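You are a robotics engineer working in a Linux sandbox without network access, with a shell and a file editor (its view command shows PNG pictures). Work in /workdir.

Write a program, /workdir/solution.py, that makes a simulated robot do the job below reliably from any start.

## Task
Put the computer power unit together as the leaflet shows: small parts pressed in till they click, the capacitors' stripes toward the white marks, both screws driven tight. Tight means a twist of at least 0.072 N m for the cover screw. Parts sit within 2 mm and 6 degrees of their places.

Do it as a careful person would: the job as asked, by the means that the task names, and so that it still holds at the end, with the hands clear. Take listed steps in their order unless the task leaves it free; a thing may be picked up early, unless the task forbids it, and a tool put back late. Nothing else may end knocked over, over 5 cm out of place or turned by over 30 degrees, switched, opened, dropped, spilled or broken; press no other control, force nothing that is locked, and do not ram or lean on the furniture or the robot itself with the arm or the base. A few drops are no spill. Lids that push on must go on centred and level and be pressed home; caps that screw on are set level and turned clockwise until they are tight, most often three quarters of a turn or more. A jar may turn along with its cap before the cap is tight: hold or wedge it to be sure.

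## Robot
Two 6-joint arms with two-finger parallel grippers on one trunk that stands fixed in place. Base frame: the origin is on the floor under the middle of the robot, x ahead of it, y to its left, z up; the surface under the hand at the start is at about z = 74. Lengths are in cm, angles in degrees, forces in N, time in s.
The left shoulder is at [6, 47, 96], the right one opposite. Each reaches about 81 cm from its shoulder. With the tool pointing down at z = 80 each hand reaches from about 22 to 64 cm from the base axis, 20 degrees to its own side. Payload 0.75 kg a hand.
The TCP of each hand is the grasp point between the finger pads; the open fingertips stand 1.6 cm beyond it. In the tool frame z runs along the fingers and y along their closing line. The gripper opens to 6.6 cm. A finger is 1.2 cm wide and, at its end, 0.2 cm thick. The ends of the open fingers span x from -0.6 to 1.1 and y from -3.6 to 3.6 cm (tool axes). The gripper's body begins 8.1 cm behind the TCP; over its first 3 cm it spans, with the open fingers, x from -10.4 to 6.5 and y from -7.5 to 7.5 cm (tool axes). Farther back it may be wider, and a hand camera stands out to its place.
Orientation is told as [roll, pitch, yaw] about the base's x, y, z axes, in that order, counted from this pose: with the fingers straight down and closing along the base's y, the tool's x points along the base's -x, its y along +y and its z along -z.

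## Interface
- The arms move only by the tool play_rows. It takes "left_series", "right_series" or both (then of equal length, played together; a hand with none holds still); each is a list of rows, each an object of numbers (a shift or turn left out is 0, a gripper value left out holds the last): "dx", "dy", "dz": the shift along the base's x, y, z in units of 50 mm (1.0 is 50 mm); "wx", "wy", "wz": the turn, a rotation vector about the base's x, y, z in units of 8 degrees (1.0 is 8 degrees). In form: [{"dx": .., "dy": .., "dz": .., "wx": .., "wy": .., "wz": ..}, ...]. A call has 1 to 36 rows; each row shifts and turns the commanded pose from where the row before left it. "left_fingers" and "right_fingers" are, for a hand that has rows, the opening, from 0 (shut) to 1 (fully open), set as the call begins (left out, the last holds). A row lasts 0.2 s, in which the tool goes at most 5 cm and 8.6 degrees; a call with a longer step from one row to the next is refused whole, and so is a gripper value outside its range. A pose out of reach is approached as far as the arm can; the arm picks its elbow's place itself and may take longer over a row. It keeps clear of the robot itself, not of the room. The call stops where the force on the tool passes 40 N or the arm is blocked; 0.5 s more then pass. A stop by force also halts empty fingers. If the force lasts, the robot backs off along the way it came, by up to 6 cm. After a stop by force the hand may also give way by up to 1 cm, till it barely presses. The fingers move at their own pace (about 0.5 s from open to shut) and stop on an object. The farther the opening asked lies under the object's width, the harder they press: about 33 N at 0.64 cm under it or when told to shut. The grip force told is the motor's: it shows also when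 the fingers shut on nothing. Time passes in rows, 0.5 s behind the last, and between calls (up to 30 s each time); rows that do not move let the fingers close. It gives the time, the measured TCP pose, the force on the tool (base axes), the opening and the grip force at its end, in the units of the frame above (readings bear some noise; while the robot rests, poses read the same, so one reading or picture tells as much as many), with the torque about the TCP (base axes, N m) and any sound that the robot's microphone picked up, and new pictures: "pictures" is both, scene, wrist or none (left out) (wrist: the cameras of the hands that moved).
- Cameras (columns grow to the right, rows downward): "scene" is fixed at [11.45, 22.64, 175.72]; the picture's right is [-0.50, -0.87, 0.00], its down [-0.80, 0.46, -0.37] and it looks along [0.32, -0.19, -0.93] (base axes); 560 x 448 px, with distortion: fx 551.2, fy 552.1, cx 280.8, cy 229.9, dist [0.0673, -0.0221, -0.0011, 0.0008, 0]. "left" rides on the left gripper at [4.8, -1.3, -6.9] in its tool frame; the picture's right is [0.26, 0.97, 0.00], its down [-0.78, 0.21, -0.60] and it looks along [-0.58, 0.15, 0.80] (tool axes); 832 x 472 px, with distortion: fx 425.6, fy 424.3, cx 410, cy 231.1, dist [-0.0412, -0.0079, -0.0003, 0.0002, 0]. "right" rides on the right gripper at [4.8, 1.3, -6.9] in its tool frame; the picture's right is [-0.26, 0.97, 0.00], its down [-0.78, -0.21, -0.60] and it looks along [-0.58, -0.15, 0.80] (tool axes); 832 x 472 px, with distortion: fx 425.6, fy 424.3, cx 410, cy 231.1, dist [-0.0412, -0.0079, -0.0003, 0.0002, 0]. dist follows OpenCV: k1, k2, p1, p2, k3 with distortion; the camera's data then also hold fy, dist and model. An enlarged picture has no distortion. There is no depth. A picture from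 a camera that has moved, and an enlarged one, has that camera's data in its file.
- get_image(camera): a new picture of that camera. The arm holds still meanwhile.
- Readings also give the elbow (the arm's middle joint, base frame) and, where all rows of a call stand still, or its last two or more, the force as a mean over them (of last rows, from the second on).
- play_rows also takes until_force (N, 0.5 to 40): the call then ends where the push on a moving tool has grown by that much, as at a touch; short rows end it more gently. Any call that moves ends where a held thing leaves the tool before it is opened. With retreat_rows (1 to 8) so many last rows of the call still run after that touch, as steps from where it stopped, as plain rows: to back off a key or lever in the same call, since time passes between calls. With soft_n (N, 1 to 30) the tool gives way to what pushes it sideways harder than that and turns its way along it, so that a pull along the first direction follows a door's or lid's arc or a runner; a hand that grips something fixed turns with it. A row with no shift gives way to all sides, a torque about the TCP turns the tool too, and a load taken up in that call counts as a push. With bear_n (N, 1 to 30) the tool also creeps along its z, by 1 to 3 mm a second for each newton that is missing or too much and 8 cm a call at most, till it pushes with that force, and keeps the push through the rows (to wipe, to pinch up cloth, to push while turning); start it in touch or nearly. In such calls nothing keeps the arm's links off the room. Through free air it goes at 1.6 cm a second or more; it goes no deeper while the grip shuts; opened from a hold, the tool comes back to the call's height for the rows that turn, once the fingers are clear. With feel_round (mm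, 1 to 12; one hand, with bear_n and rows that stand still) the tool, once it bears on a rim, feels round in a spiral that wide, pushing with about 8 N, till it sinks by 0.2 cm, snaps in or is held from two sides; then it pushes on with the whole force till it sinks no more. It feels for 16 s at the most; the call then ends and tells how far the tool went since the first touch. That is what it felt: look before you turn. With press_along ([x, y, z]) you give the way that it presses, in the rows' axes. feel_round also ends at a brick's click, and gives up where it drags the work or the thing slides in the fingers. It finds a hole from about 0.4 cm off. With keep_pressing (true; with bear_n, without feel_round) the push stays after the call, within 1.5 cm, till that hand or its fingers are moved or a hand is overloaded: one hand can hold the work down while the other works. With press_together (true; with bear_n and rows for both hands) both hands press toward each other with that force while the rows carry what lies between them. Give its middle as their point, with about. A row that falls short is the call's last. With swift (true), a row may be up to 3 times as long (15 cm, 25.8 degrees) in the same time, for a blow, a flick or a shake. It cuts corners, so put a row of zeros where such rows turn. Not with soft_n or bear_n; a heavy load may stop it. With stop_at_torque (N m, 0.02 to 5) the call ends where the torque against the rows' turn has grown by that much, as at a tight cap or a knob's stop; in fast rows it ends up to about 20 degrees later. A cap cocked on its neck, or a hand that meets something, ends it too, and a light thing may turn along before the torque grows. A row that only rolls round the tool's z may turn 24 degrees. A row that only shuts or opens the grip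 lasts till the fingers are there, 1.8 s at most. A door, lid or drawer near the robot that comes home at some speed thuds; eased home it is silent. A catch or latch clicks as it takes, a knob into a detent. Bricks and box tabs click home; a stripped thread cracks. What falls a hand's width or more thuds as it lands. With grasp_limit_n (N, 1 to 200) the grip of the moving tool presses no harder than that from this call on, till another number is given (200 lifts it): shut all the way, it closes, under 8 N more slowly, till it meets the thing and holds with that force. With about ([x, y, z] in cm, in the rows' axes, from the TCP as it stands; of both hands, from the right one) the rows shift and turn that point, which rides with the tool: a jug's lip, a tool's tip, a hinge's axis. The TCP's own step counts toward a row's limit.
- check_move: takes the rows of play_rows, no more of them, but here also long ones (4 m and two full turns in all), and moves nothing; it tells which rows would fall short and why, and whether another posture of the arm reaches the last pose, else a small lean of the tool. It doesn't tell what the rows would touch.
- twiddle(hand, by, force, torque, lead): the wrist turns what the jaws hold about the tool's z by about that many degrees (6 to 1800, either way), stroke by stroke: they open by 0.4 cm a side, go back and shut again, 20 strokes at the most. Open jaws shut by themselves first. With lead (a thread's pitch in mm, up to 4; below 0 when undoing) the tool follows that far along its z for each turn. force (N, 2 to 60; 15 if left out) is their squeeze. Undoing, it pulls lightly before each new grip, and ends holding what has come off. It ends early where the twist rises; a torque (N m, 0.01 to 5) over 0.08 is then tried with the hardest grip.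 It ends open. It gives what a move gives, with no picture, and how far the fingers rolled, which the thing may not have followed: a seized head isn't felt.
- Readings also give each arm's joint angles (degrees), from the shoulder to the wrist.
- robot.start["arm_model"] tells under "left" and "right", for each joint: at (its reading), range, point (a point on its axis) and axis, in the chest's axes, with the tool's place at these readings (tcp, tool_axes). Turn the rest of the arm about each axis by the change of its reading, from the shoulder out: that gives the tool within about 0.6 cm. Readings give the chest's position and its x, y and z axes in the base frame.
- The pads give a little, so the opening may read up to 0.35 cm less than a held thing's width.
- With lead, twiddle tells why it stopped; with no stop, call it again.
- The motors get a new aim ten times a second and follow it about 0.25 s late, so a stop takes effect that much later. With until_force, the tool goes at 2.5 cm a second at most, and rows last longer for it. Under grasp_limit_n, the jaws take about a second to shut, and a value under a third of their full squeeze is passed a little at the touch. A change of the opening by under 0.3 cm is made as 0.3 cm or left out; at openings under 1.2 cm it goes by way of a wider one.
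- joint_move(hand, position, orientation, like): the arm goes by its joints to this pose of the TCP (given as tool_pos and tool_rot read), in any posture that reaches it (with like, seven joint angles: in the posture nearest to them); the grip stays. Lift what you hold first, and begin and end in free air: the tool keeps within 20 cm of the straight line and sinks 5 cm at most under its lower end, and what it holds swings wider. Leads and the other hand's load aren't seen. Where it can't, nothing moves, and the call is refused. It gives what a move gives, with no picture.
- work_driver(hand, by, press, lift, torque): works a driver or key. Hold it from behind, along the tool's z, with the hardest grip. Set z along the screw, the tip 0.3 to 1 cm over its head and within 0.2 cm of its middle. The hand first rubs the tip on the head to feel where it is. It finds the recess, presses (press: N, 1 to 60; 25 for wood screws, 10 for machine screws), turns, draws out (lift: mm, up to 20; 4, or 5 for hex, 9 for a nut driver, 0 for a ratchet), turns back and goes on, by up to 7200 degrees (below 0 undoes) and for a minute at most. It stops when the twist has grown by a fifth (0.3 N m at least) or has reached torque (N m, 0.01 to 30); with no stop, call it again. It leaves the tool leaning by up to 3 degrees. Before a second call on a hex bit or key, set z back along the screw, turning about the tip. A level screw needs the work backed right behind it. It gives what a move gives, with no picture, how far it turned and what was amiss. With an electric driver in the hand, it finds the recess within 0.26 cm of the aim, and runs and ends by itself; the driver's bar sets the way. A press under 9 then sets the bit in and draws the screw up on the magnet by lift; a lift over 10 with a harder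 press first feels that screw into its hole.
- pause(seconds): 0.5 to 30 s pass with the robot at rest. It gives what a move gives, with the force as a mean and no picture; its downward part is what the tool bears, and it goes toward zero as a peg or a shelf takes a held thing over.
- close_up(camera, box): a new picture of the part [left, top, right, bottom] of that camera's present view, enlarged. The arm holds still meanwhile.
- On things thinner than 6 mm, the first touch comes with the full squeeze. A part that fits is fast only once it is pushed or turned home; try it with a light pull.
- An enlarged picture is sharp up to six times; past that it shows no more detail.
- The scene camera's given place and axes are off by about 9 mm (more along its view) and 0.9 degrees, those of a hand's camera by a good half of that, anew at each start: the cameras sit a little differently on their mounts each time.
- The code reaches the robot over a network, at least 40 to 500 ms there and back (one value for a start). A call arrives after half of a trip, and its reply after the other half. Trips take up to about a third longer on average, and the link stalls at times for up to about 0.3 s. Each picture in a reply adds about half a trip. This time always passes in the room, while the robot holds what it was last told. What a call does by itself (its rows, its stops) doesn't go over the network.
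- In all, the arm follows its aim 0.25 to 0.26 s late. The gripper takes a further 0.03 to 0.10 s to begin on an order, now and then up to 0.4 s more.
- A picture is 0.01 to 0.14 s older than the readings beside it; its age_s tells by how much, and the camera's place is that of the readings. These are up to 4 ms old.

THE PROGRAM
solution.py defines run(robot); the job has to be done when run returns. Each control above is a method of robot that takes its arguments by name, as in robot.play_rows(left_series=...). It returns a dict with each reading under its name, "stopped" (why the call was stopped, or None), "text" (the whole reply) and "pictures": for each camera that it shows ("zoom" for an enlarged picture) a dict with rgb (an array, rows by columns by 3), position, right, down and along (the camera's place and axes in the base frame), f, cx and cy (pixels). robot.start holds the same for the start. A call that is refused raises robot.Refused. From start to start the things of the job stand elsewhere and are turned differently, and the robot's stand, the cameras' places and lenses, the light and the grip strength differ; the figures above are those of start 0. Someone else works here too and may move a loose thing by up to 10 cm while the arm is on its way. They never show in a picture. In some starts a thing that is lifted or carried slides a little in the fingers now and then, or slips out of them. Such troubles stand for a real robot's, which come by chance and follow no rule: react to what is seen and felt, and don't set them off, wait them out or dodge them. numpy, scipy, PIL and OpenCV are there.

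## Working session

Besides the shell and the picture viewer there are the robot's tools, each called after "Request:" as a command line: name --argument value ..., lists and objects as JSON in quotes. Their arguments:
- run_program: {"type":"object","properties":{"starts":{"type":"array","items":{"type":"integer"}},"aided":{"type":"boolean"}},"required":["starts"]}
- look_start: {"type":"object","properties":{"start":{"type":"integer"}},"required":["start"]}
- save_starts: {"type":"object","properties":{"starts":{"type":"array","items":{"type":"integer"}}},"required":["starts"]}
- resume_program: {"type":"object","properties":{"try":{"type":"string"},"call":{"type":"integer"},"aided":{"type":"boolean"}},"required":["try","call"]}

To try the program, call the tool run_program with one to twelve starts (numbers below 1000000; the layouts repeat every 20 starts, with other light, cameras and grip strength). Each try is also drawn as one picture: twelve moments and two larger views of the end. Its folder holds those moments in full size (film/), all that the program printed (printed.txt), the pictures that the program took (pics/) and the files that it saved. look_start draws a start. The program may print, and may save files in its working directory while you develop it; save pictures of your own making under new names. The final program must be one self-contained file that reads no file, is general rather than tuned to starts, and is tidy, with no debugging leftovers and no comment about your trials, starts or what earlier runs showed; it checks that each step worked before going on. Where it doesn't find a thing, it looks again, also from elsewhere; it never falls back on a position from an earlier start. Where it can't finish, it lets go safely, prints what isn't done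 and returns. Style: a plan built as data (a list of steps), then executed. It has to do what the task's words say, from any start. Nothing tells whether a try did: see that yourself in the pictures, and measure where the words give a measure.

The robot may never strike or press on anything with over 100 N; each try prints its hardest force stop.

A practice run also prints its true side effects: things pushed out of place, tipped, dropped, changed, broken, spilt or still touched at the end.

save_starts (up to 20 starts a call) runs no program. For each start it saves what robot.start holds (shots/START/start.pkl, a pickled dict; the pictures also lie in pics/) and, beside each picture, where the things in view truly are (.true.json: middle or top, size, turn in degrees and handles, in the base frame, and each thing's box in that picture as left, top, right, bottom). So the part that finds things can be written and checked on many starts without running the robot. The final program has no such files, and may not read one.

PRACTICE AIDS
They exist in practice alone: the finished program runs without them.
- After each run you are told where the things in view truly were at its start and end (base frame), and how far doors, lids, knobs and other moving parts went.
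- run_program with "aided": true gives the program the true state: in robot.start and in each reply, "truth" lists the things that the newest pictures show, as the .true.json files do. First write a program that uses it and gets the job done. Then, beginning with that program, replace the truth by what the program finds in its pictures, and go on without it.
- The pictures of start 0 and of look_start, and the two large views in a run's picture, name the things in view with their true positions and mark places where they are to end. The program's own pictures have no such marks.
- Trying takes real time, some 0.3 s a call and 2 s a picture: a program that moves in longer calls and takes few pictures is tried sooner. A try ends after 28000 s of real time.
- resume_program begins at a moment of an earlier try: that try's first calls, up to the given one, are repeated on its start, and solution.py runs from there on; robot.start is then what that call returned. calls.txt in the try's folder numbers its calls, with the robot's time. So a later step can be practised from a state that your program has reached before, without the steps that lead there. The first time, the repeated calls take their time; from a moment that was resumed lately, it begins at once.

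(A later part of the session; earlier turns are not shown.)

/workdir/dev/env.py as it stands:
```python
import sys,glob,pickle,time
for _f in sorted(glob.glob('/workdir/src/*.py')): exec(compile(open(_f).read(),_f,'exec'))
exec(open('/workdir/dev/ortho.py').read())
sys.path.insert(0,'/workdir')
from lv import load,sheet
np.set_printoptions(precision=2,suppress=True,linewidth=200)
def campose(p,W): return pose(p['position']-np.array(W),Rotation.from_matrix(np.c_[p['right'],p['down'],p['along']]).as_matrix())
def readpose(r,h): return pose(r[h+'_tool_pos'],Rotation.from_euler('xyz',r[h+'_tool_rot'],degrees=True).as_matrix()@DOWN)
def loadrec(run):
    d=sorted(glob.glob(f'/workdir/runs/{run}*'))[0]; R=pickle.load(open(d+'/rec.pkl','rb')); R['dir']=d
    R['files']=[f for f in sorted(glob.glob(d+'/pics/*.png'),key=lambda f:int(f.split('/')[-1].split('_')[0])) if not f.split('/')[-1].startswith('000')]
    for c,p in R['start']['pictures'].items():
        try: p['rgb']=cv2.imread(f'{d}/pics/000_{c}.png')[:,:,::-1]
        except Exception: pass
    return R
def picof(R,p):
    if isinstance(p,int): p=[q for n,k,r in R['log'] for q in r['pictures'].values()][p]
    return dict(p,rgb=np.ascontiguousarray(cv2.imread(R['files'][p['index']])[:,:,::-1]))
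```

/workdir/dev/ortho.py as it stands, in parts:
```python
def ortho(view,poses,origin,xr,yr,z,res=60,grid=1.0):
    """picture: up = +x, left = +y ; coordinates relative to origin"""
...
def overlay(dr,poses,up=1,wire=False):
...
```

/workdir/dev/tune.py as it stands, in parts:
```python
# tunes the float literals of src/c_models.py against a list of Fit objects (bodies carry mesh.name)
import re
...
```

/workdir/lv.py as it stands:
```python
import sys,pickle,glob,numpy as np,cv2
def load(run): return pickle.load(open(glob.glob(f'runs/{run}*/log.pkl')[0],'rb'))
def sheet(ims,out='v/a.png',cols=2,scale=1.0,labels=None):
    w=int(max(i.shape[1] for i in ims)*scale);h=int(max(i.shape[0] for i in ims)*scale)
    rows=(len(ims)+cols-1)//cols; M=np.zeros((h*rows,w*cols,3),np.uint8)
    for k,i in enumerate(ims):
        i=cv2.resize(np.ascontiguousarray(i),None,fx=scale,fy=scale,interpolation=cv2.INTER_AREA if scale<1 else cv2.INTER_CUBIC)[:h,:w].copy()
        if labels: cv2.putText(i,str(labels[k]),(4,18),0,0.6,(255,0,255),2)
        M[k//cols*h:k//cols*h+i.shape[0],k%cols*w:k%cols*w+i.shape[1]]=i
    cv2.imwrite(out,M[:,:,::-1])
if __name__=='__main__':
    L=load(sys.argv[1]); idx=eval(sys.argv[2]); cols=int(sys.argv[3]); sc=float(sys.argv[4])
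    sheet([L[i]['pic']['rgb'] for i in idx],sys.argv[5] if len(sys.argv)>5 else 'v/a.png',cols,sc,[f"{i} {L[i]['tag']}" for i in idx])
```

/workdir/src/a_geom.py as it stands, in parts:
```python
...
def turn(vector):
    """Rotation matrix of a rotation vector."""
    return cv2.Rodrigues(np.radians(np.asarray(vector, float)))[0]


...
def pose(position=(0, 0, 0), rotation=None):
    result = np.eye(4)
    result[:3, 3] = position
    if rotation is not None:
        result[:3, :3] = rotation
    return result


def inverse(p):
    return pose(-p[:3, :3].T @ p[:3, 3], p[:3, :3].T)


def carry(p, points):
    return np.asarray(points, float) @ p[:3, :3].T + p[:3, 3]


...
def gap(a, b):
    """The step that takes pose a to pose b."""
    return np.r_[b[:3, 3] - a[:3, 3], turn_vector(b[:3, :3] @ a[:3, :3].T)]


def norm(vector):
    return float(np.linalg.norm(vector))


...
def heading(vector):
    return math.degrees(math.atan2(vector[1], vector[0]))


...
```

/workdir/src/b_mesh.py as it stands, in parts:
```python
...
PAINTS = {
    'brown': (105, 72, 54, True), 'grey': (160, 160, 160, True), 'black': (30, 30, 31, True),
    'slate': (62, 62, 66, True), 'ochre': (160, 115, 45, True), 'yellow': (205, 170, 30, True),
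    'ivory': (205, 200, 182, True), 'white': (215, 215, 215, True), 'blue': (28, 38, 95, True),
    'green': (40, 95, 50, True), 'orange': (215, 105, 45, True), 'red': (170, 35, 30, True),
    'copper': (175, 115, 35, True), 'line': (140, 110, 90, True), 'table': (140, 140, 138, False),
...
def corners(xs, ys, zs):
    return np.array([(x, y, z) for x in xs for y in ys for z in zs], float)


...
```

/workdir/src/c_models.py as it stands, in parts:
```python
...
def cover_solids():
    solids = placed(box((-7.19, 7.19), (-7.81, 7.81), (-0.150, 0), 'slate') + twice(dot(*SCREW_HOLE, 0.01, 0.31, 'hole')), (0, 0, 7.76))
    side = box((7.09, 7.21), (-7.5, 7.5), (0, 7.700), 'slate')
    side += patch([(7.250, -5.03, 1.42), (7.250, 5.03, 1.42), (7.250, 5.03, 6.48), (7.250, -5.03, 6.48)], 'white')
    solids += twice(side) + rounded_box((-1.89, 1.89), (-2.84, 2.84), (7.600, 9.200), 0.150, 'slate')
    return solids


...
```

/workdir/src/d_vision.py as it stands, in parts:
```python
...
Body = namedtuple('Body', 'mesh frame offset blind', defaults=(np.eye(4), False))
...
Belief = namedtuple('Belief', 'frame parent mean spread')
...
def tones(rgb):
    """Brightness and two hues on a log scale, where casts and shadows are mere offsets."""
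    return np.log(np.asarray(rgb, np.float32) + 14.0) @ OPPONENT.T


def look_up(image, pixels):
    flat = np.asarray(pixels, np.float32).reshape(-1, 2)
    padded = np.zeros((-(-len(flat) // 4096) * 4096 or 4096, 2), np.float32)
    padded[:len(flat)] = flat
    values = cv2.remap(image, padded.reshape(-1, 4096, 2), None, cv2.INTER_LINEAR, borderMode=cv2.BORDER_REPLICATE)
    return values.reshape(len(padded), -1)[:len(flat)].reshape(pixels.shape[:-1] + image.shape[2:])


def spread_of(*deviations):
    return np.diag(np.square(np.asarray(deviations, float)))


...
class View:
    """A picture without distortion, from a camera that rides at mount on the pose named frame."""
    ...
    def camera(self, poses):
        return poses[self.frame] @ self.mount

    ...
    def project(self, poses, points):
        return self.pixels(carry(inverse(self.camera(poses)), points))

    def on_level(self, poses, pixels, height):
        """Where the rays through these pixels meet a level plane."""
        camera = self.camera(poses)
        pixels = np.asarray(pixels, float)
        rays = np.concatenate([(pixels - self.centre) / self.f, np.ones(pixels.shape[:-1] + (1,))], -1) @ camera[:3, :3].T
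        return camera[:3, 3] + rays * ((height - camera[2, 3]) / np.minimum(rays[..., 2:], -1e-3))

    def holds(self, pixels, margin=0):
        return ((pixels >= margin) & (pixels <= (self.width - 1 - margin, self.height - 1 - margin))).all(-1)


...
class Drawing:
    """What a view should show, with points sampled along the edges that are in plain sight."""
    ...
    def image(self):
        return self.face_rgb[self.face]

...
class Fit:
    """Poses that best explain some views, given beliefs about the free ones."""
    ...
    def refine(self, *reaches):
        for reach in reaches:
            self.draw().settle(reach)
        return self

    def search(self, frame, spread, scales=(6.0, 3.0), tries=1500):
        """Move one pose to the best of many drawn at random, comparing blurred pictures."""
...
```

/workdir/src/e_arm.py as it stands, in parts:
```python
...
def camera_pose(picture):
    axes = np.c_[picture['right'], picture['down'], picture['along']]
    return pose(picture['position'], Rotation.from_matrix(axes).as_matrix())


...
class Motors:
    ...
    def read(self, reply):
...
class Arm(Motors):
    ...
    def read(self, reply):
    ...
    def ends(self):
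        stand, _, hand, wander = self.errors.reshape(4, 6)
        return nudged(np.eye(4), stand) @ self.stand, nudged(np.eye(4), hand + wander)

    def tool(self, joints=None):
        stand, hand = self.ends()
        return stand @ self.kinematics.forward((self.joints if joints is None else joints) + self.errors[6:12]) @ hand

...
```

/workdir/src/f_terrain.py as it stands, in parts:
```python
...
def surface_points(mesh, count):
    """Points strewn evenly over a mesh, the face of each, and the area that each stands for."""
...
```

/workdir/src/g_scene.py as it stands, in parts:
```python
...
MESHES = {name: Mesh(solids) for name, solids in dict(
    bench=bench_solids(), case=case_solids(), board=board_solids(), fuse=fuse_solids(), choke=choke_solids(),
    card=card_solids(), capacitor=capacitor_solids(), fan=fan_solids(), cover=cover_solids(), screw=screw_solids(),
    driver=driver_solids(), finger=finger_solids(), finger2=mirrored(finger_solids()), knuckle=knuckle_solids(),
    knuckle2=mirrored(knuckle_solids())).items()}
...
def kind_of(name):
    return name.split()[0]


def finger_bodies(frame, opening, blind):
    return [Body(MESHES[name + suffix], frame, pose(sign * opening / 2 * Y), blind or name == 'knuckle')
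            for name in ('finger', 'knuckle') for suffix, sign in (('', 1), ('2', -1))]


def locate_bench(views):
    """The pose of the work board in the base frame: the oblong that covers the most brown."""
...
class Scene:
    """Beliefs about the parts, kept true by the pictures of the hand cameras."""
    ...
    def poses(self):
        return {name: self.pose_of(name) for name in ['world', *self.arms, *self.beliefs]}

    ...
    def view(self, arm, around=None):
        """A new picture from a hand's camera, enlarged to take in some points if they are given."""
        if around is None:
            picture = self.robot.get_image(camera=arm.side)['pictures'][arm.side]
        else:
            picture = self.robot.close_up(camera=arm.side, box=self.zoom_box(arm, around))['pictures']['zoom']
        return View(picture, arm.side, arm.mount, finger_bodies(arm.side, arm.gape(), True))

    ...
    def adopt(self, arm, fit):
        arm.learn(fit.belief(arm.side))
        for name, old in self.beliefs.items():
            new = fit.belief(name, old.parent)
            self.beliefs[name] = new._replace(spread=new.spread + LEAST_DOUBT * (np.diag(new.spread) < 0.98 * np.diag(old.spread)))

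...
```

```bash
cd /workdir; cat > src/h_search.py <<'E'
# ---------------------------------------------------------------- finding loose parts


def lying(kind, rotation):
    """The pose in which a part rests on the bench, turned like this, with its middle over the origin."""
    points, middle = MESHES[kind].points @ rotation.T, rotation @ MESHES[kind].middle
    return pose((-middle[0], -middle[1], -points[:, 2].min()), rotation)


UPRIGHT = np.eye(3)
# The paint that gives each loose part away, and the ways in which it can rest.
LOOSE = {
    'cover': ('slate', [lying('cover', UPRIGHT)]),
    'fan': ('black', [lying('fan', UPRIGHT)]),
    'capacitor': ('blue', [lying('capacitor', turn(90 * X)), lying('capacitor', UPRIGHT)]),
    'choke': ('copper', [lying('choke', turn(94 * X)), lying('choke', UPRIGHT)]),
    'screw': ('steel', [lying('screw', turn(80 * X))]),
}
TONE_WIDTHS = {'brown': (0.3, 0.09, 0.05), 'copper': (0.45, 0.35, 0.25), 'blue': (0.4, 0.25, 0.1), 'steel': (0.6, 0.14, 0.06),
               'orange': (0.45, 0.25, 0.15), 'black': (0.35, 0.12, 0.06), 'slate': (0.4, 0.1, 0.06)}


class Evidence:
    """How much better than bare bench each paint explains the pixels of a view."""

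    def __init__(self, drawing, poses):
        self.view, self.poses, self.maps = drawing.view, poses, {}
        bench = (drawing.paint == list(PAINTS).index('brown')) | (drawing.paint == list(PAINTS).index('line'))
        self.bare = (cv2.erode(bench.astype(np.uint8), np.ones((5, 5), np.uint8)) > 0) & ~drawing.hidden
        cast = np.median(self.view.tones[self.bare][::7], 0) - tones(PAINTS['brown'][:3]) if self.bare.sum() > 500 else 0
        self.tones = self.view.tones - cast
        self.bench = self.likelihood('brown', 1.0)

    def likelihood(self, paint, shade=0.85):
        widths = np.float32(TONE_WIDTHS.get(paint, (0.5, 0.15, 0.08)))
        misses = (self.tones - tones(shade * np.array(PAINTS[paint][:3]))) / widths
        return np.log(np.exp(-0.5 * np.einsum('ijk,ijk->ij', misses, misses)) + 0.03)

    def of(self, paint):
        """From -1, where a pixel is surely bench, to 1, where it surely has this paint."""
        if paint not in self.maps:
            self.maps[paint] = np.float32(np.clip((self.likelihood(paint) - self.bench) / 2.5, -1, 1) * self.bare)
        return self.maps[paint]

    def hot_spots(self, kind, rest, count):
        """Places on the bench where much of a part's main paint shows."""
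        mesh = MESHES[kind]
        height = carry(rest, mesh.middle)[2] * (1.5 if mesh.radius > 4 else 1.0)
        ground = corners(np.arange(-17, 17, 0.2), np.arange(-40, 42, 0.2), [height]).reshape(170, -1, 3)
        pixels = self.view.project(self.poses, ground)
        seen = np.maximum(look_up(self.of(LOOSE[kind][0]), pixels), -0.2) * self.view.holds(pixels)
        heat = cv2.GaussianBlur(seen, (0, 0), 1.7 * mesh.radius)
        spots = []
        for _ in range(count):
            _, peak, _, (column, row) = cv2.minMaxLoc(heat)
            if peak > 0.1:
                spots.append(ground[row, column] * (1, 1, 0))
            cv2.circle(heat, (column, row), int(6 * mesh.radius), -1, -1)
        return spots

    def cover(self, kind, places):
        """For each of a stack of poses: how much of a part's outline has its paints, in square cm."""
        mesh = MESHES[kind]
        points, face, area = surface_points(mesh, 260)
        local = inverse(self.view.camera(self.poses)) @ places
        turned = np.swapaxes(local[:, :3, :3], 1, 2)
        points = points @ turned + local[:, None, :3, 3]
        facing = -np.einsum('ijk,ijk->ij', mesh.normals[face] @ turned, points) / np.linalg.norm(points, axis=2)
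        pixels = self.view.pixels(points)
        total = np.zeros(len(places))
        for paint in np.unique(mesh.paint[face]):
            mine = mesh.paint[face] == paint
            seen = look_up(self.of(list(PAINTS)[paint]), pixels[:, mine]) * self.view.holds(pixels[:, mine])
            total += area * (seen * np.maximum(facing[:, mine], 0)).sum(1)
        return total

    def best_place(self, kind, rest, spot, yaws):
        """The pose near a spot in which a part best fills what shows there."""
        reach, yaws = 0.6 * MESHES[kind].radius, np.asarray(yaws, float)
        for sweep in (12.0, 4.0, 0.0):
            shifts = spot + corners(*[np.linspace(-reach, reach, 7)] * 2, [0])
            places = np.repeat([pose(rotation=turn(yaw * Z)) @ rest for yaw in yaws], len(shifts), 0)
            places[:, :3, 3] += np.tile(shifts, (len(yaws), 1))
            scores = self.cover(kind, places)
            best = int(np.argmax(scores))
            spot, reach = shifts[best % len(shifts)], reach / 3
            yaws = yaws[best // len(shifts)] + np.linspace(-sweep, sweep, 7)
        return scores[best], places[best]


def agreement(fit, evidence, name):
    """How well the pixels that a part covers bear out its paints (-1 to 1), and their number."""
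    drawing = fit.drawings[0]
    mine = (drawing.owner == [body.frame for body in drawing.bodies].index(name)) & evidence.bare
    total = sum(evidence.of(list(PAINTS)[paint])[mine & (drawing.paint == paint)].sum() for paint in np.unique(drawing.paint[mine]))
    return total / max(mine.sum(), 1), int(mine.sum())


def resting_doubt(kind):
    return (0.3, 0.3, 0.04, 0.3, 0.3, 8) if MESHES[kind].radius > 4 else (0.3, 0.3, 0.06, 4, 4, 10)


def detect(scene, view, name, evidence):
    """Try a missing part at the likeliest places in a view; returns (merit, belief) of those that hold."""
    kind, found = kind_of(name), []
    for rest in LOOSE[kind][1]:
        for spot in evidence.hot_spots(kind, rest, 1 if MESHES[kind].radius > 4 else 3):
            for first in (0, 90) if kind == 'cover' else (0, 180):
                yaws = first + np.arange(0, 90 if kind == 'cover' else 180, 15)
                _, place = evidence.best_place(kind, rest, spot, yaws)
                belief = Belief(name, 'world', place, spread_of(*resting_doubt(kind)))
                bodies = [body._replace(blind=body.frame != 'world') for body in scene.bodies()] + [Body(MESHES[kind], name)]
                fit = Fit([view], bodies, {**evidence.poses, name: place}, [belief])
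                fit.refine(*((14, 8, 4) if MESHES[kind].radius > 4 else (4, 3)))
                match, pixels = agreement(fit, evidence, name)
                support, edges = fit.support(name)
                found.append((match * pixels, match, support, edges, fit.belief(name)))
    return found
E
cat > dev/off.py <<'E'
exec(open('/workdir/dev/env.py').read())
class Fake:
    def __init__(s,R): s.start=R['start']
def truth_of(R):
    T={}
    for r in [R['start']]+[l[2] for l in R['log']]:
        for t in r.get('truth') or []:
            if not any(u['centre']==t['centre'] for u in T.get(t['name'],[])): T.setdefault(t['name'],[]).append(t)
    return T
def survey_views(R):
    """yields (scene, arm, tag, picture) in order, with readings set"""
    S=Scene(Fake(R)); notes={n['call']:n for n in R['notes']}
    for i,(name,k,r) in enumerate(R['log']):
        for a in S.arms.values():
            if name=='play_rows' and a.side+'_series' in k: a.read(r)
        if i+1 in notes:
            n=notes[i+1]; a=S.arms[n['side']]
            if n['tag']=='high': a.mount=n['mount']
            yield S,a,n['tag'],picof(R,r['pictures'][a.side])
def register(S,a,pic,R):
    own=View(pic,'base',a.reading@a.mount); p=R['start']['pictures']['scene']; sc=View(p,'base',camera_pose(p))
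    a.stand=inverse(locate_bench([own,sc]))
    v=View(pic,a.side,a.mount,finger_bodies(a.side,a.opening,True))
    f=S.fit(a,[v]); f.search(a.side,a.belief().spread,(16,8,4)).refine(12,8,5,4); return f
E
cat > /tmp/a.py <<'E'
exec(open('/workdir/dev/off.py').read())
ims=[];lab=[]
for run in ['012','013_start2','013_start3','013_start5','013_start11','013_start14','013_start17']:
    R=loadrec(run); out=run+':'
    for S,a,tag,pic in survey_views(R):
        t=time.time()
        if tag=='high':
            f=register(S,a,pic,R); out+='\n  %s'%a.side
        else:
            v=View(pic,a.side,a.mount,finger_bodies(a.side,a.opening,True))
            f=S.fit(a,[v]); f.search(a.side,a.belief().spread,(8,4)).refine(8,5,4)
        g=gap(a.tool(),f.poses[a.side]); s,n=f.support(); out+=' [%.2f %d %.1f/%.1f]'%(s,n,norm(g[:3]),norm(g[3:]))
        if s<0.62: ims.append(overlay(f.drawings[0],f.poses)); lab.append(run+' %.2f'%s)
        if s>0.5: S.adopt(a,f)
    print(out,'%.1f s'%(time.time()-t))
if ims: sheet(ims[:9],'v/a.png',3,0.56,lab)
E
rm -f v/a.png; time python3 /tmp/a.py
```

```text
012:
  left [0.79 976 1.0/3.3] [0.78 471 0.4/0.3] [0.74 1054 0.1/0.2] [0.80 1134 0.1/0.3] [0.81 1149 0.1/0.2]
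  right [0.81 322 2.4/4.4] [0.83 749 0.6/0.4] [0.78 415 0.1/0.3] [0.78 298 0.0/0.2] [0.77 509 0.1/0.2] 0.3 s
013_start2:
  left [0.74 905 2.9/8.1] [0.74 561 0.6/0.9] [0.69 998 0.3/0.1] [0.76 1170 0.1/0.4] [0.74 1034 0.0/0.2]
  right [0.81 548 2.4/4.0] [0.79 783 0.6/0.8] [0.81 321 0.2/0.3] [0.90 101 0.0/0.1] [0.76 489 0.1/0.1] 0.3 s
013_start3:
  left [0.78 874 4.7/1.9] [0.74 410 1.3/0.9] [0.79 1034 0.1/0.1] [0.80 1112 0.1/0.1] [0.78 1206 0.1/0.2]
  right [0.82 498 6.8/1.4] [0.82 720 1.8/0.8] [0.85 400 0.4/0.4] [0.75 302 0.1/0.1] [0.85 356 0.1/0.1] 0.3 s
013_start5:
  left [0.78 839 1.3/4.9] [0.78 532 0.8/1.1] [0.76 945 0.1/0.2] [0.77 1200 0.0/0.1] [0.78 1108 0.1/0.0]
  right [0.81 509 1.6/3.1] [0.85 762 0.9/1.1] [0.83 527 0.2/0.6] [0.86 226 0.1/0.4] [0.79 451 0.1/0.1] 0.3 s
013_start11:
  left [0.76 1033 2.6/3.0] [0.68 471 0.7/1.1] [0.73 1166 0.1/0.2] [0.75 1057 0.1/0.2] [0.76 1353 0.1/0.2]
  right [0.78 334 1.9/2.6] [0.77 775 1.7/1.7] [0.71 322 0.1/0.6] [0.81 281 0.1/0.3] [0.67 472 0.0/0.1] 0.3 s
013_start14:
  left [0.79 956 6.1/2.2] [0.81 539 1.5/0.8] [0.77 869 0.1/0.3] [0.80 1197 0.1/0.2] [0.81 1171 0.1/0.3]
  right [0.25 328 4.6/6.1] [0.44 751 5.3/4.7] [0.84 367 6.2/1.6] [0.67 298 0.7/1.3] [0.77 432 0.1/0.2] 0.3 s
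013_start17:
  left [0.82 722 2.9/4.0] [0.81 482 1.5/1.2] [0.84 575 0.2/0.2] [0.82 1236 0.1/0.1] [0.81 1140 0.1/0.3]
  right [0.82 447 3.4/1.6] [0.83 750 0.4/0.5] [0.78 638 0.2/0.4] [0.77 256 0.1/0.4] [0.74 353 0.0/0.2] 0.3 s
real	0m25.658s
user	0m45.663s
sys	0m0.823s
```

```bash
cd /workdir; python3 - <<'E'
s=open('dev/off.py').read()
i=s.index('def register')
s=s[:i]+'''def register(S,a,pic,R):
    own=View(pic,'base',a.reading@a.mount); p=R['start']['pictures']['scene']; sc=View(p,'base',camera_pose(p))
    v=View(pic,a.side,a.mount,finger_bodies(a.side,a.opening,True)); out=[]
    for stand in (inverse(locate_bench([own])),inverse(locate_bench([own,sc])),S.arms['left'].ends()[0]):
        a.stand=stand
        f=S.fit(a,[v]); f.search(a.side,a.belief().spread,(16,8,4)).refine(12,8,5,4); out.append((f.support()[0],stand,f))
        if out[-1][0]>0.68: break
    _,a.stand,f=max(out,key=lambda o:o[0]); return f
KIND={'supply cover':'cover','case fan':'fan','capacitor':'capacitor','copper choke':'choke','cover screw':'screw'}
'''
open('dev/off.py','w').write(s)
E
cat > /tmp/a.py <<'E'
exec(open('/workdir/dev/off.py').read())
ims=[];lab=[]; ALL=[]
for run in ['012','013_start2','013_start3','013_start5','013_start11','013_start14','013_start17']:
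    R=loadrec(run); T=truth_of(R); W=np.array([*T['brown work board'][0]['centre'][:2],75.2]); print(run)
    true={KIND[n]:[np.array(t['centre'])-W for t in T[n]] for n in KIND if n in T}
    for k,(S,a,tag,pic) in enumerate(survey_views(R)):
        if tag=='high': f=register(S,a,pic,R)
        else:
            v=View(pic,a.side,a.mount,finger_bodies(a.side,a.opening,True))
            f=S.fit(a,[v]); f.search(a.side,a.belief().spread,(8,4)).refine(8,5,4)
        S.adopt(a,f); ALL.append((run,k,a.side,S.poses(),a.mount,pic['index'],a.opening,true))
pickle.dump(ALL,open('dev/survey.pkl','wb'))
E
export OMP_NUM_THREADS=1 OPENBLAS_NUM_THREADS=1; python3 /tmp/a.py >/dev/null
cat > /tmp/b.py <<'E'
exec(open('/workdir/dev/off.py').read())
ALL=pickle.load(open('dev/survey.pkl','rb')); last=None; rows=[]
for run,k,side,P,mount,idx,op,true in ALL:
    if run!=last: R=loadrec(run); last=run; S=Scene(Fake(R))
    v=View(picof(R,idx),side,mount,finger_bodies(side,op,True))
    for kind in LOOSE:
        Pk={**P,**{n:b.mean for n,b in S.beliefs.items() if n not in P}}
        E=Evidence(Drawing(v,S.bodies(),Pk),Pk)
        for merit,match,sup,edges,b in detect(S,v,kind+' x',E):
            mid=carry(b.mean,MESHES[kind].middle); err=min(norm((mid-t)[:2]) for t in true[kind])
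            rows.append((run,k,kind,merit,match,sup,edges,err,b.mean))
        mine=[r for r in rows if r[:3]==(run,k,kind) and r[7]<0.4]
        if kind in('cover','fan') and mine and kind not in S.beliefs: S.beliefs[kind]=Belief(kind,'world',max(mine,key=lambda r:r[3])[8],None)
pickle.dump(rows,open('/tmp/rows.pkl','wb'))
E
cat > /tmp/c.py <<'E'
import pickle,numpy as np
rows=pickle.load(open('/tmp/rows.pkl','rb'))
for kind in ('cover','fan','capacitor','choke','screw'):
    print(kind)
    for run in dict.fromkeys(r[0] for r in rows):
        out=''
        for k in range(10):
            m=[r for r in rows if r[:3]==(run,k,kind) and r[4]>0.2 and r[5]>0.45]
            if m: r=max(m,key=lambda r:r[3]); out+=' %d:%s%.1f(%d %d %d)'%(k,'!' if r[7]>0.5 else '',r[7],r[4]*100,r[5]*100,r[6])
        print('  ',run[-2:],out)
E
time python3 /tmp/b.py; python3 /tmp/c.py
```

```text
cover
   12  5:0.1(35 84 271)
   t2  5:0.1(36 78 246)
   t3  5:0.1(48 85 177)
   t5 
   11  0:0.5(48 65 76) 5:0.1(62 78 229)
   14  5:0.1(33 83 217)
   17  9:!0.8(51 62 255)
fan
   12  0:0.0(43 78 46)
   t2  0:0.1(40 89 54)
   t3  0:0.1(48 90 56)
   t5  0:0.2(43 89 31)
   11 
   14 
   17 
capacitor
   12  1:0.3(60 77 112) 2:!1.6(40 60 24) 5:0.1(54 91 68) 6:0.0(64 92 39) 9:0.1(67 91 215)
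   t2  0:0.1(59 91 113) 4:0.1(60 89 210) 5:!1.0(50 54 29) 6:!1.2(64 74 18)
   t3  0:0.0(43 91 20) 2:0.1(50 53 74) 3:0.2(52 87 156) 4:0.1(59 88 41) 5:0.1(51 89 42) 6:0.0(55 90 136) 9:0.4(54 55 43)
   t5  0:0.3(70 54 28) 1:0.1(77 91 44) 2:0.0(75 92 181) 4:0.2(59 88 176) 6:0.1(60 83 86) 9:0.0(50 90 11)
   11  0:0.0(59 91 139) 1:0.1(59 88 180) 2:0.1(63 90 180) 4:0.2(59 91 70)
   14  0:0.2(48 89 96) 4:0.0(47 90 35) 5:0.1(48 78 41)
   17  0:0.1(47 70 32) 1:0.0(65 86 197) 2:0.1(56 76 74) 3:0.1(48 64 96)
choke
   12  0:0.1(95 91 1) 1:0.1(73 86 56) 2:0.0(68 82 51)
   t2  0:0.2(69 85 30) 1:0.1(74 84 41) 2:0.2(67 84 50) 3:0.1(80 69 39)
   t3  1:!0.5(88 67 37) 2:0.3(91 78 15)
   t5  0:0.1(58 84 30) 2:0.1(54 84 52) 4:0.1(74 82 51) 6:0.1(69 87 61)
   11  1:0.1(82 67 56) 2:0.1(72 86 49) 3:0.0(78 73 56) 4:0.4(82 84 10)
   14  0:0.1(71 85 28) 1:0.1(69 77 59) 2:0.0(72 78 47) 3:0.1(74 74 74) 4:0.5(90 89 14)
   17  0:0.0(70 88 32) 1:0.1(71 80 69) 2:0.0(75 82 43)
screw
   12  0:!16.7(36 80 9) 1:!43.1(40 56 19) 2:!43.5(40 53 13) 5:!11.0(50 67 11) 6:!10.9(43 64 19) 7:0.1(49 54 20) 9:!4.3(35 63 17)
   t2  0:!22.6(35 74 16) 2:!22.3(53 55 12) 3:0.0(24 78 33) 4:!22.2(24 78 24) 5:0.1(26 84 23) 6:0.1(30 83 52) 7:0.1(21 70 12)
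   t3  0:!27.1(23 79 18) 2:!41.9(34 54 20) 4:!18.0(60 81 28) 5:!18.1(43 71 11) 6:!18.1(25 66 18) 7:0.2(57 85 10) 9:0.1(24 78 17)
   t5  0:0.1(40 80 10) 2:!4.0(40 69 21) 4:!3.4(58 78 31) 5:!11.6(46 83 13) 6:!3.0(38 76 26) 7:0.1(27 77 42)
   11  0:!15.6(95 46 12) 1:!30.8(47 61 18) 2:0.0(47 82 50) 3:!31.3(40 58 10) 5:!9.8(68 63 13) 6:!9.8(59 76 27) 9:0.1(49 81 25)
   14  0:!20.7(72 60 9) 1:!31.6(60 77 24) 2:!31.5(60 72 20) 3:!31.6(41 59 23) 5:0.2(65 91 2) 6:0.1(26 84 39) 7:0.2(57 86 15) 8:!29.7(90 66 3) 9:0.1(29 70 28)
   17  0:!52.3(32 73 8) 2:!51.9(53 69 13) 3:!61.3(33 80 15) 4:!21.7(23 86 25) 5:!19.5(98 45 11)
real	1m27.490s
user	1m21.794s
sys	0m6.309s
```

```bash
cd /workdir; cat > /tmp/d.py <<'E'
exec(open('/workdir/dev/off.py').read())
ALL=pickle.load(open('dev/survey.pkl','rb')); rows=pickle.load(open('/tmp/rows.pkl','rb')); ims=[];lab=[]
for run,k,kind in eval(sys.argv[1]):
    _,_,side,P,mount,idx,op,true=[a for a in ALL if a[0].endswith(run) and a[1]==k][0]; R=loadrec(_ if False else [a[0] for a in ALL if a[0].endswith(run)][0]); S=Scene(Fake(R))
    v=View(picof(R,idx),side,mount,finger_bodies(side,op,True))
    m=[r for r in rows if r[0].endswith(run) and r[1:3]==(k,kind)]
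    B=S.bodies(); P=dict(P); l=f'{run} {k}'
    if m: r=max(m,key=lambda r:r[3]); P['x']=r[8]; B.append(Body(MESHES[kind],'x')); l+=' %.2f %.2f'%r[4:6]
    f=Fit([v],B,P,[Belief(side,'world',P[side],spread_of(*[.001]*6))]).refine(3)
    ims.append(overlay(f.drawings[0],P)); lab.append(l)
sheet(ims,'v/a.png',2,0.8,lab)
E
rm -f v/a.png; python3 /tmp/d.py "[('t5',5,'cover'),('17',5,'cover'),('11',0,'fan'),('14',0,'fan'),('17',1,'fan'),('17',9,'screw')]"
```

```text
(no output)
```

View /workdir/v/a.png

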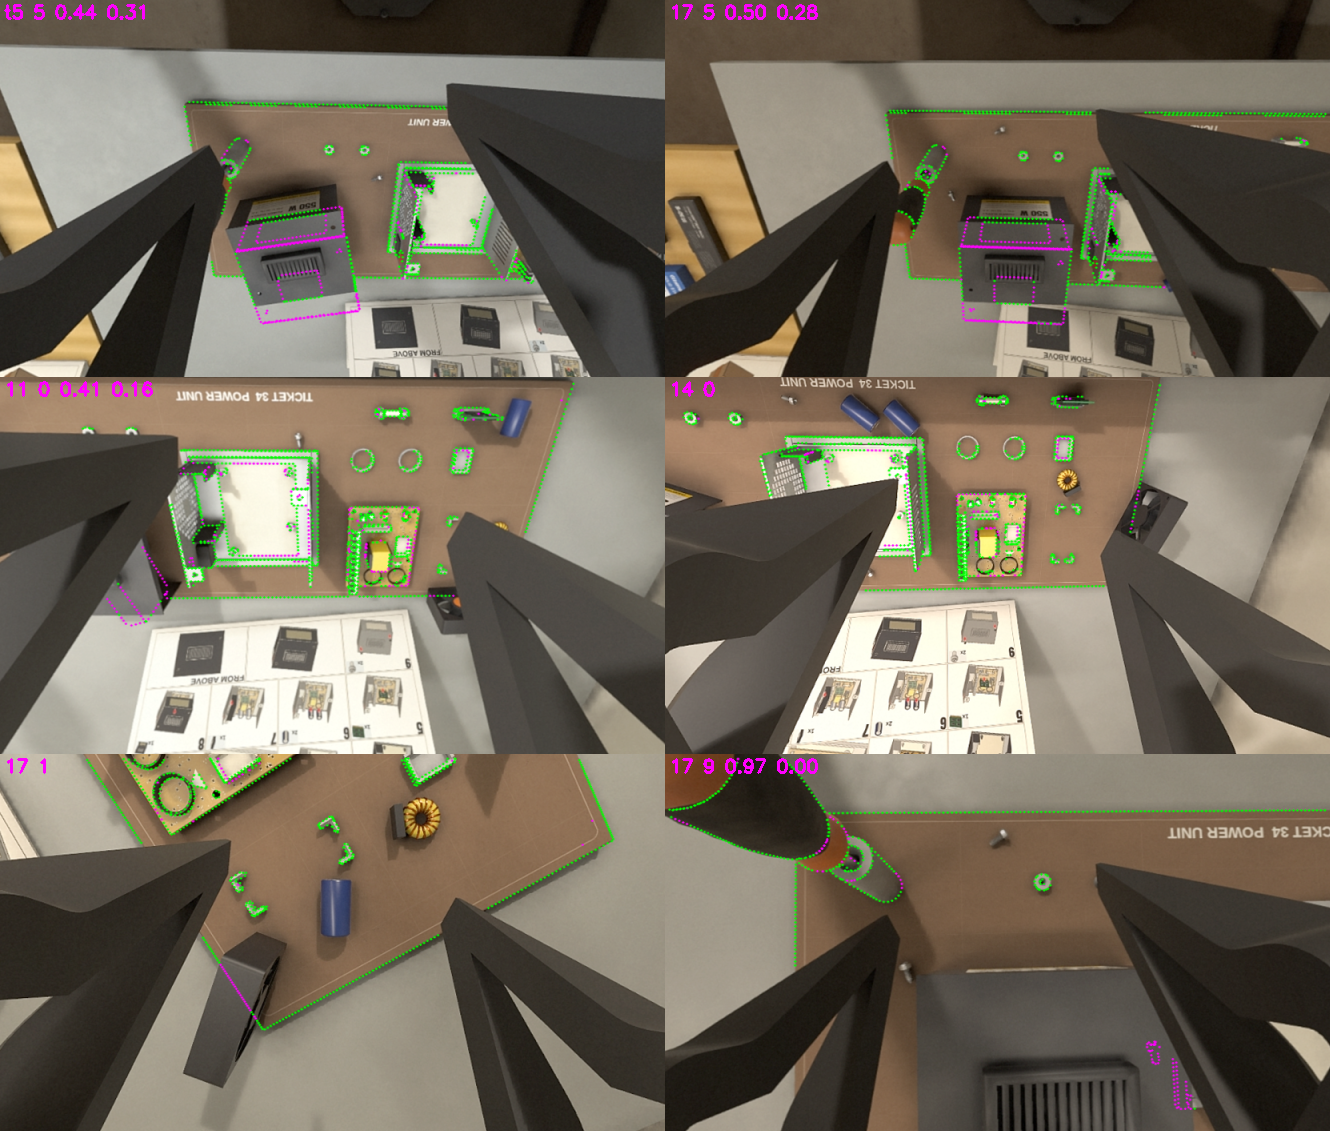

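```bash
cd /workdir; python3 - <<'E'
s=open('src/h_search.py').read()
i=s.index("class Evidence:"); j=s.index("    def hot_spots")
s=s[:i]+'''class Evidence:
    """How much better than the bare bench or table each paint explains the pixels of a view."""

    def __init__(self, drawing, poses):
        self.view, self.poses, self.maps = drawing.view, poses, {}
        ground = self.view.on_level(poses, np.indices(drawing.paint.shape)[::-1].transpose(1, 2, 0), 0.0)
        beyond = np.maximum(np.abs(ground[..., 0]) - 15, np.abs(ground[..., 1]) - 38)
        bench, table = has_paint(drawing.paint, 'brown', 'line'), has_paint(drawing.paint, 'table') & (beyond < 18)
        self.bare = ~widened(~(bench | table), 5) & ~widened(drawing.hidden, 15)
        cast = self.usual(self.view.tones, bench, tones(PAINTS['brown'][:3])) - tones(PAINTS['brown'][:3])
        self.tones = self.view.tones - cast
        grey = self.usual(self.tones, table & (beyond < 5) & (ground[..., 0] > -15), tones((175, 175, 170)))
        self.ground = np.where(bench, self.likelihood('brown', 1.0), self.likeness(grey, (0.3, 0.1, 0.05)))
        printed = (np.abs(ground[..., 0] - LETTERING[0]) < LETTERING[1]) & (np.abs(ground[..., 1]) < LETTERING[2])
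        self.weights = np.float32(self.bare * np.where(printed, 0.4, 1.0))

    def usual(self, image, region, default):
        values = image[region & self.bare][::7]
        return np.median(values, 0) if len(values) > 70 else default

    def likeness(self, tone, widths):
        misses = (self.tones - tone) / np.float32(widths)
        return np.log(np.exp(-0.5 * np.einsum('ijk,ijk->ij', misses, misses)) + 0.03)

    def likelihood(self, paint, shade=0.85):
        return self.likeness(tones(shade * np.array(PAINTS[paint][:3])), TONE_WIDTHS.get(paint, (0.6, 0.15, 0.08)))

    def of(self, paint):
        """From -1, where a pixel is surely bare, to 1, where it surely has this paint."""
        if paint not in self.maps:
            self.maps[paint] = np.float32(np.clip((self.likelihood(paint) - self.ground) / 2.5, -1, 1) * self.weights)
        return self.maps[paint]

'''+s[j:]
s=s.replace('''class Evidence:''','''def has_paint(indices, *paints):
    return np.isin(indices, [list(PAINTS).index(paint) for paint in paints])


def widened(mask, size):
    return cv2.dilate(mask.astype(np.uint8), np.ones((size, size), np.uint8)) > 0


class Evidence:''')
s=s.replace("UPRIGHT = np.eye(3)","UPRIGHT = np.eye(3)\nLETTERING = (-13.0, 0.8, 8.5)")
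s=s.replace("(1.5 if mesh.radius > 4 else 1.0)","(1.2 if mesh.radius > 4 else 1.0)").replace("1 if MESHES[kind].radius > 4 else 3","2 if MESHES[kind].radius > 4 else 4")
s=s.replace("fit.refine(*((14, 8, 4) if MESHES[kind].radius > 4 else (4, 3)))","""if MESHES[kind].radius > 4:
                    fit.search(name, spread_of(1, 1, 0.01, 0.1, 0.1, 8), (8, 4), 600).refine(8)
                fit.refine(4, 3)""")
s=s.replace("return (0.3, 0.3, 0.04, 0.3, 0.3, 8) if","return (1, 1, 0.04, 0.3, 0.3, 8) if")
open('src/h_search.py','w').write(s)
s=open('src/c_models.py').read()
s=s.replace("(7.250, -5.03, 6.48)], 'white')","(7.250, -5.03, 6.48)], 'steel')")
open('src/c_models.py','w').write(s)
E
export OMP_NUM_THREADS=1 OPENBLAS_NUM_THREADS=1; time python3 /tmp/b.py; python3 /tmp/c.py | grep -v -A7 -e '^capac' -e '^choke' | head -0; python3 /tmp/c.py | sed -n '1,16p;33,40p'
cat > /tmp/e.py <<'E'
exec(open('/workdir/dev/off.py').read())
ALL=pickle.load(open('dev/survey.pkl','rb')); ims=[]
for run,k in (('012',4),('013_start14',0),('013_start5',4)):
    _,_,side,P,mount,idx,op,true=[a for a in ALL if a[:2]==(run,k)][0]
    v=View(picof(loadrec(run),idx),side,mount); ims.append(ortho(v,P,np.zeros(3),(-15.5,-10),(-12,12),0,40))
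sheet(ims,'v/a.png',1,1)
E
rm -f v/a.png; python3 /tmp/e.py
```

```text
cover
   12  5:0.1(21 84 258)
   t2  5:0.1(22 78 233)
   t3  5:0.1(39 85 166)
   t5 
   11  5:0.1(49 77 216)
   14  5:0.1(21 83 210)
   17  5:0.0(22 85 209)
fan
   12  1:0.1(41 91 48)
   t2  0:0.1(43 89 54) 5:!65.6(38 53 24)
   t3  0:0.1(41 90 56)
   t5  0:0.1(40 90 30)
   11  0:!1.7(33 47 19)
   14  0:0.0(34 71 49) 4:!27.0(24 51 71)
   17  0:0.1(35 89 39)
screw
   12  0:!46.4(52 65 13) 1:!43.1(40 56 19) 2:!43.5(40 53 13) 5:0.0(29 87 20) 6:0.1(49 83 36) 7:0.1(49 54 20) 9:!4.3(35 63 17)
   t2  0:!22.2(44 83 19) 2:!22.3(51 81 25) 3:0.0(24 78 33) 5:!26.5(30 73 14) 6:0.1(30 83 52) 7:0.1(21 70 12)
   t3  0:!41.1(27 55 17) 2:!59.5(41 81 23) 4:!18.0(23 81 28) 5:!9.9(30 83 14) 7:0.2(57 85 10) 9:0.1(24 78 17)
   t5  0:0.1(40 80 10) 2:!4.0(40 69 21) 4:!3.4(57 78 31) 6:!3.0(38 76 26) 7:0.1(27 77 42)
   11  0:!18.7(92 52 13) 1:!30.8(47 61 18) 2:0.0(47 82 50) 5:!9.8(27 63 11) 6:0.1(29 72 18) 9:0.1(49 81 25)
   14  0:!20.7(72 60 9) 1:!31.6(60 77 24) 2:!31.5(60 72 20) 3:!31.6(41 59 23) 5:0.2(65 91 2) 6:0.0(28 69 13) 8:!30.6(36 56 20) 9:0.1(29 70 28)
   17  0:!52.3(32 73 8) 1:!52.3(53 72 24) 2:!51.9(53 69 13) 5:0.1(28 79 11) 6:0.2(25 68 17) 7:0.0(25 76 45) 8:0.1(23 79 21) 9:0.1(33 81 27)
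real	1m39.156s
user	1m36.448s
sys	0m3.282s
```

View /workdir/v/a.png

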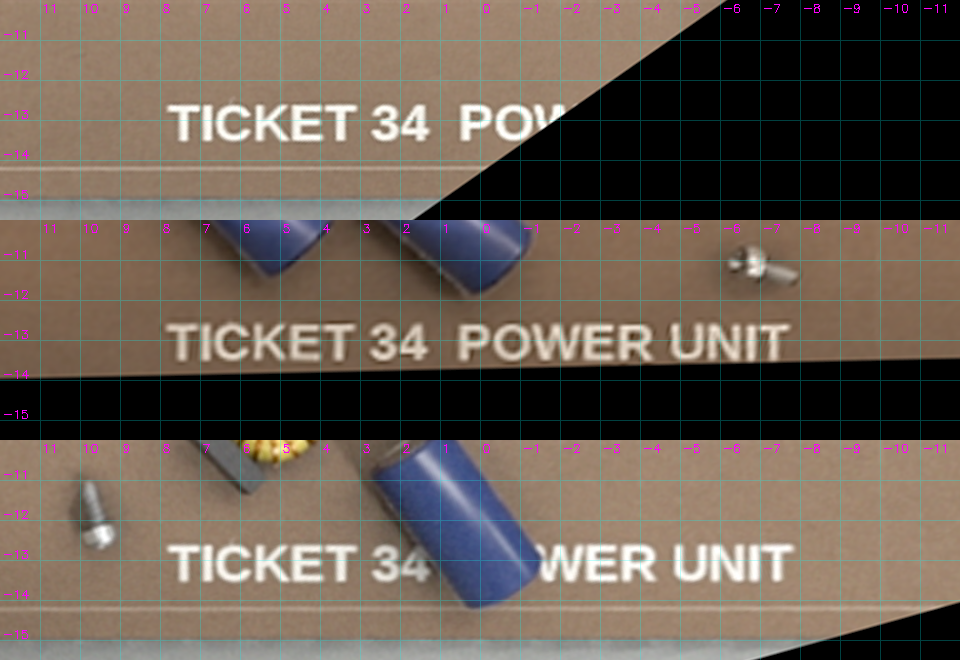

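```bash
cd /workdir; python3 - <<'E'
import pickle,numpy as np
np.set_printoptions(precision=1,suppress=True)
rows=pickle.load(open('/tmp/rows.pkl','rb'))
print([ (r[0][-2:],r[1],*np.round(r[8][:2,3],1).tolist()) for r in rows if r[2]=='screw' and r[7]>1 and r[4]>0.25 and r[5]>0.55 and r[6]>9][::2])
E
```

```text
[('12', 0, -5.9, 36.1), ('12', 1, -0.8, 32.9), ('12', 1, -0.2, 33.2), ('12', 2, -0.2, 33.1), ('12', 9, -9.7, -8.1), ('t2', 0, -5.3, 17.1), ('t2', 0, -5.0, 18.2), ('t2', 2, -5.5, 16.8), ('t2', 5, 14.3, -2.0), ('t3', 0, -2.9, 18.9), ('t3', 2, 0.4, 36.7), ('t3', 2, 0.4, 36.7), ('t3', 5, -9.8, -10.3), ('t3', 5, -9.8, -10.3), ('t5', 0, -10.3, 5.8), ('t5', 2, -9.7, 6.2), ('t5', 4, -10.7, 6.1), ('t5', 6, -11.1, 6.5), ('11', 1, 8.8, 36.0), ('11', 1, 5.2, 34.6), ('11', 1, 7.4, 36.3), ('11', 2, 10.1, 36.7), ('14', 0, 0.8, -23.1), ('14', 0, 0.8, -23.0), ('14', 0, -0.0, 28.1), ('14', 2, -0.1, 27.7), ('14', 3, -1.0, 29.2), ('14', 3, -0.3, 27.7), ('14', 8, -15.6, -38.0), ('17', 1, -2.6, 28.7), ('17', 2, -1.7, 29.5)]
```

```bash
cd /workdir; cat > /tmp/e.py <<'E'
exec(open('/workdir/dev/off.py').read())
ALL=pickle.load(open('dev/survey.pkl','rb')); ims=[]
for run,k,kind in (('013_start5',5,'cover'),('013_start17',1,'fan')):
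    _,_,side,P,mount,idx,op,true=[a for a in ALL if a[:2]==(run,k)][0]; R=loadrec(run); S=Scene(Fake(R))
    v=View(picof(R,idx),side,mount,finger_bodies(side,op,True))
    E=Evidence(Drawing(v,S.bodies(),P),P); m=E.of(LOOSE[kind][0]); print(true[kind],E.hot_spots(kind,LOOSE[kind][1][0],2))
    ims.append(np.dstack([np.uint8(128+127*m)]*3))
    F=detect(S,v,kind+' x',E)
    for r in F: print(np.array(r[:4]),r[4].mean[:3,3],heading(r[4].mean[:3,0]))
    P=dict(P,x=max(F,key=lambda r:r[0])[4].mean)
    f=Fit([v],S.bodies()+[Body(MESHES[kind],'x')],P,[Belief(side,'world',P[side],spread_of(*[.001]*6))]).refine(3)
    ims.append(overlay(f.drawings[0],P))
sheet(ims,'v/a.png',2,0.7)
E
rm -f v/a.png; python3 /tmp/e.py
```

```text
[array([  5.2, -23.2,   4.6])] [array([  4.4, -23.2,   0. ])]
[190.11   0.01   0.26 226.8 ] [  4.73 -24.73  -0.  ] 27.380425534243575
[2058.3     0.13    0.3   203.65] [  5.29 -23.23  -0.  ] 106.58419132133054
[array([13.2, 34.2,  4. ])] []Traceback (most recent call last):
  File "/tmp/e.py", line 10, in <module>
    P=dict(P,x=max(F,key=lambda r:r[0])[4].mean)
               ~~~^^^^^^^^^^^^^^^^^^^^^
ValueError: max() iterable argument is empty
```

```bash
cd /workdir; cat > /tmp/f.py <<'E'
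exec(open('/workdir/dev/off.py').read())
ALL=pickle.load(open('dev/survey.pkl','rb')); rows=pickle.load(open('/tmp/rows.pkl','rb')); C={}; last=None
for run,k,side,P,mount,idx,op,true in ALL:
    if run!=last: R=loadrec(run); last=run; S=Scene(Fake(R))
    v=View(picof(R,idx),side,mount,finger_bodies(side,op,True)); P=dict(P); B=S.bodies()
    E=Evidence(Drawing(v,B,P),P)
    for kind in LOOSE:
        for j,t in enumerate(true[kind]):
            m=[r for r in rows if r[0]==run and r[2]==kind and norm((carry(r[8],MESHES[kind].middle)-t)[:2])<0.2 and r[5]>0.7 and r[6]>20]
            if m: P[kind+str(j)]=max(m,key=lambda r:r[5]*r[6])[8]; B=B+[Body(MESHES[kind],kind+str(j))]
    D=Drawing(v,B,P)
    for n,b in enumerate(D.bodies):
        if b.frame[:-1] in LOOSE or b.frame=='world':
            for p in np.unique(D.paint[D.owner==n]):
                m=~widened(~((D.owner==n)&(D.paint==p)),3)&E.bare
                if m.sum()>20: x=E.tones[m]; C.setdefault((b.frame.rstrip('01'),list(PAINTS)[p]),[]).append(x[np.random.randint(len(x),size=200)])
for k,x in C.items():
    n=len(x); x=np.vstack(x); q=np.percentile(x,[5,50,95],axis=0); print(k,n,'model',tones(PAINTS[k[1]][:3]),'b',q[:,0],'h1',q[:,1],'h2',q[:,2])
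E
python3 /tmp/f.py
```

```text
('world', 'brown') 70 model [4.04 0.56 0.05] b [3.65 4.05 4.21] h1 [0.5  0.57 0.95] h2 [0.04 0.05 0.06]
('fan', 'black') 25 model [ 3.41 -0.02  0.01] b [2.83 3.37 3.82] h1 [0.14 0.2  0.33] h2 [0.03 0.06 0.09]
('fan', 'orange') 12 model [ 4.29  1.36 -0.03] b [3.16 3.57 3.99] h1 [0.26 0.66 1.63] h2 [-0.09  0.04  0.09]
('capacitor', 'blue') 48 model [ 3.71 -0.95  0.31] b [3.27 3.71 4.22] h1 [-0.65 -0.44  0.29] h2 [0.12 0.23 0.27]
('choke', 'black') 21 model [ 3.41 -0.02  0.01] b [2.95 3.58 3.91] h1 [0.16 0.22 0.78] h2 [-0.1   0.05  0.08]
('choke', 'copper') 25 model [ 4.2   1.35 -0.34] b [3.23 4.06 4.46] h1 [0.88 1.19 1.73] h2 [-0.43 -0.28 -0.1 ]
('cover', 'slate') 36 model [ 3.91 -0.05  0.03] b [2.86 3.94 4.2 ] h1 [0.13 0.19 0.55] h2 [0.04 0.05 0.08]
('cover', 'steel') 19 model [ 4.59  0.   -0.  ] b [3.64 4.28 4.56] h1 [0.22 0.28 1.03] h2 [-0.25  0.03  0.05]
('screw', 'steel') 49 model [ 4.59  0.   -0.  ] b [3.67 4.13 4.7 ] h1 [0.16 0.25 0.66] h2 [0.03 0.05 0.06]
('cover', 'hole') 19 model [ 3.81  0.15 -0.  ] b [2.81 3.54 4.12] h1 [0.2  0.55 0.94] h2 [0.03 0.05 0.08]
('capacitor', 'silver') 8 model [ 4.72 -0.02  0.01] b [3.07 3.84 4.  ] h1 [-0.07  0.43  0.49] h2 [0.05 0.06 0.27]
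```

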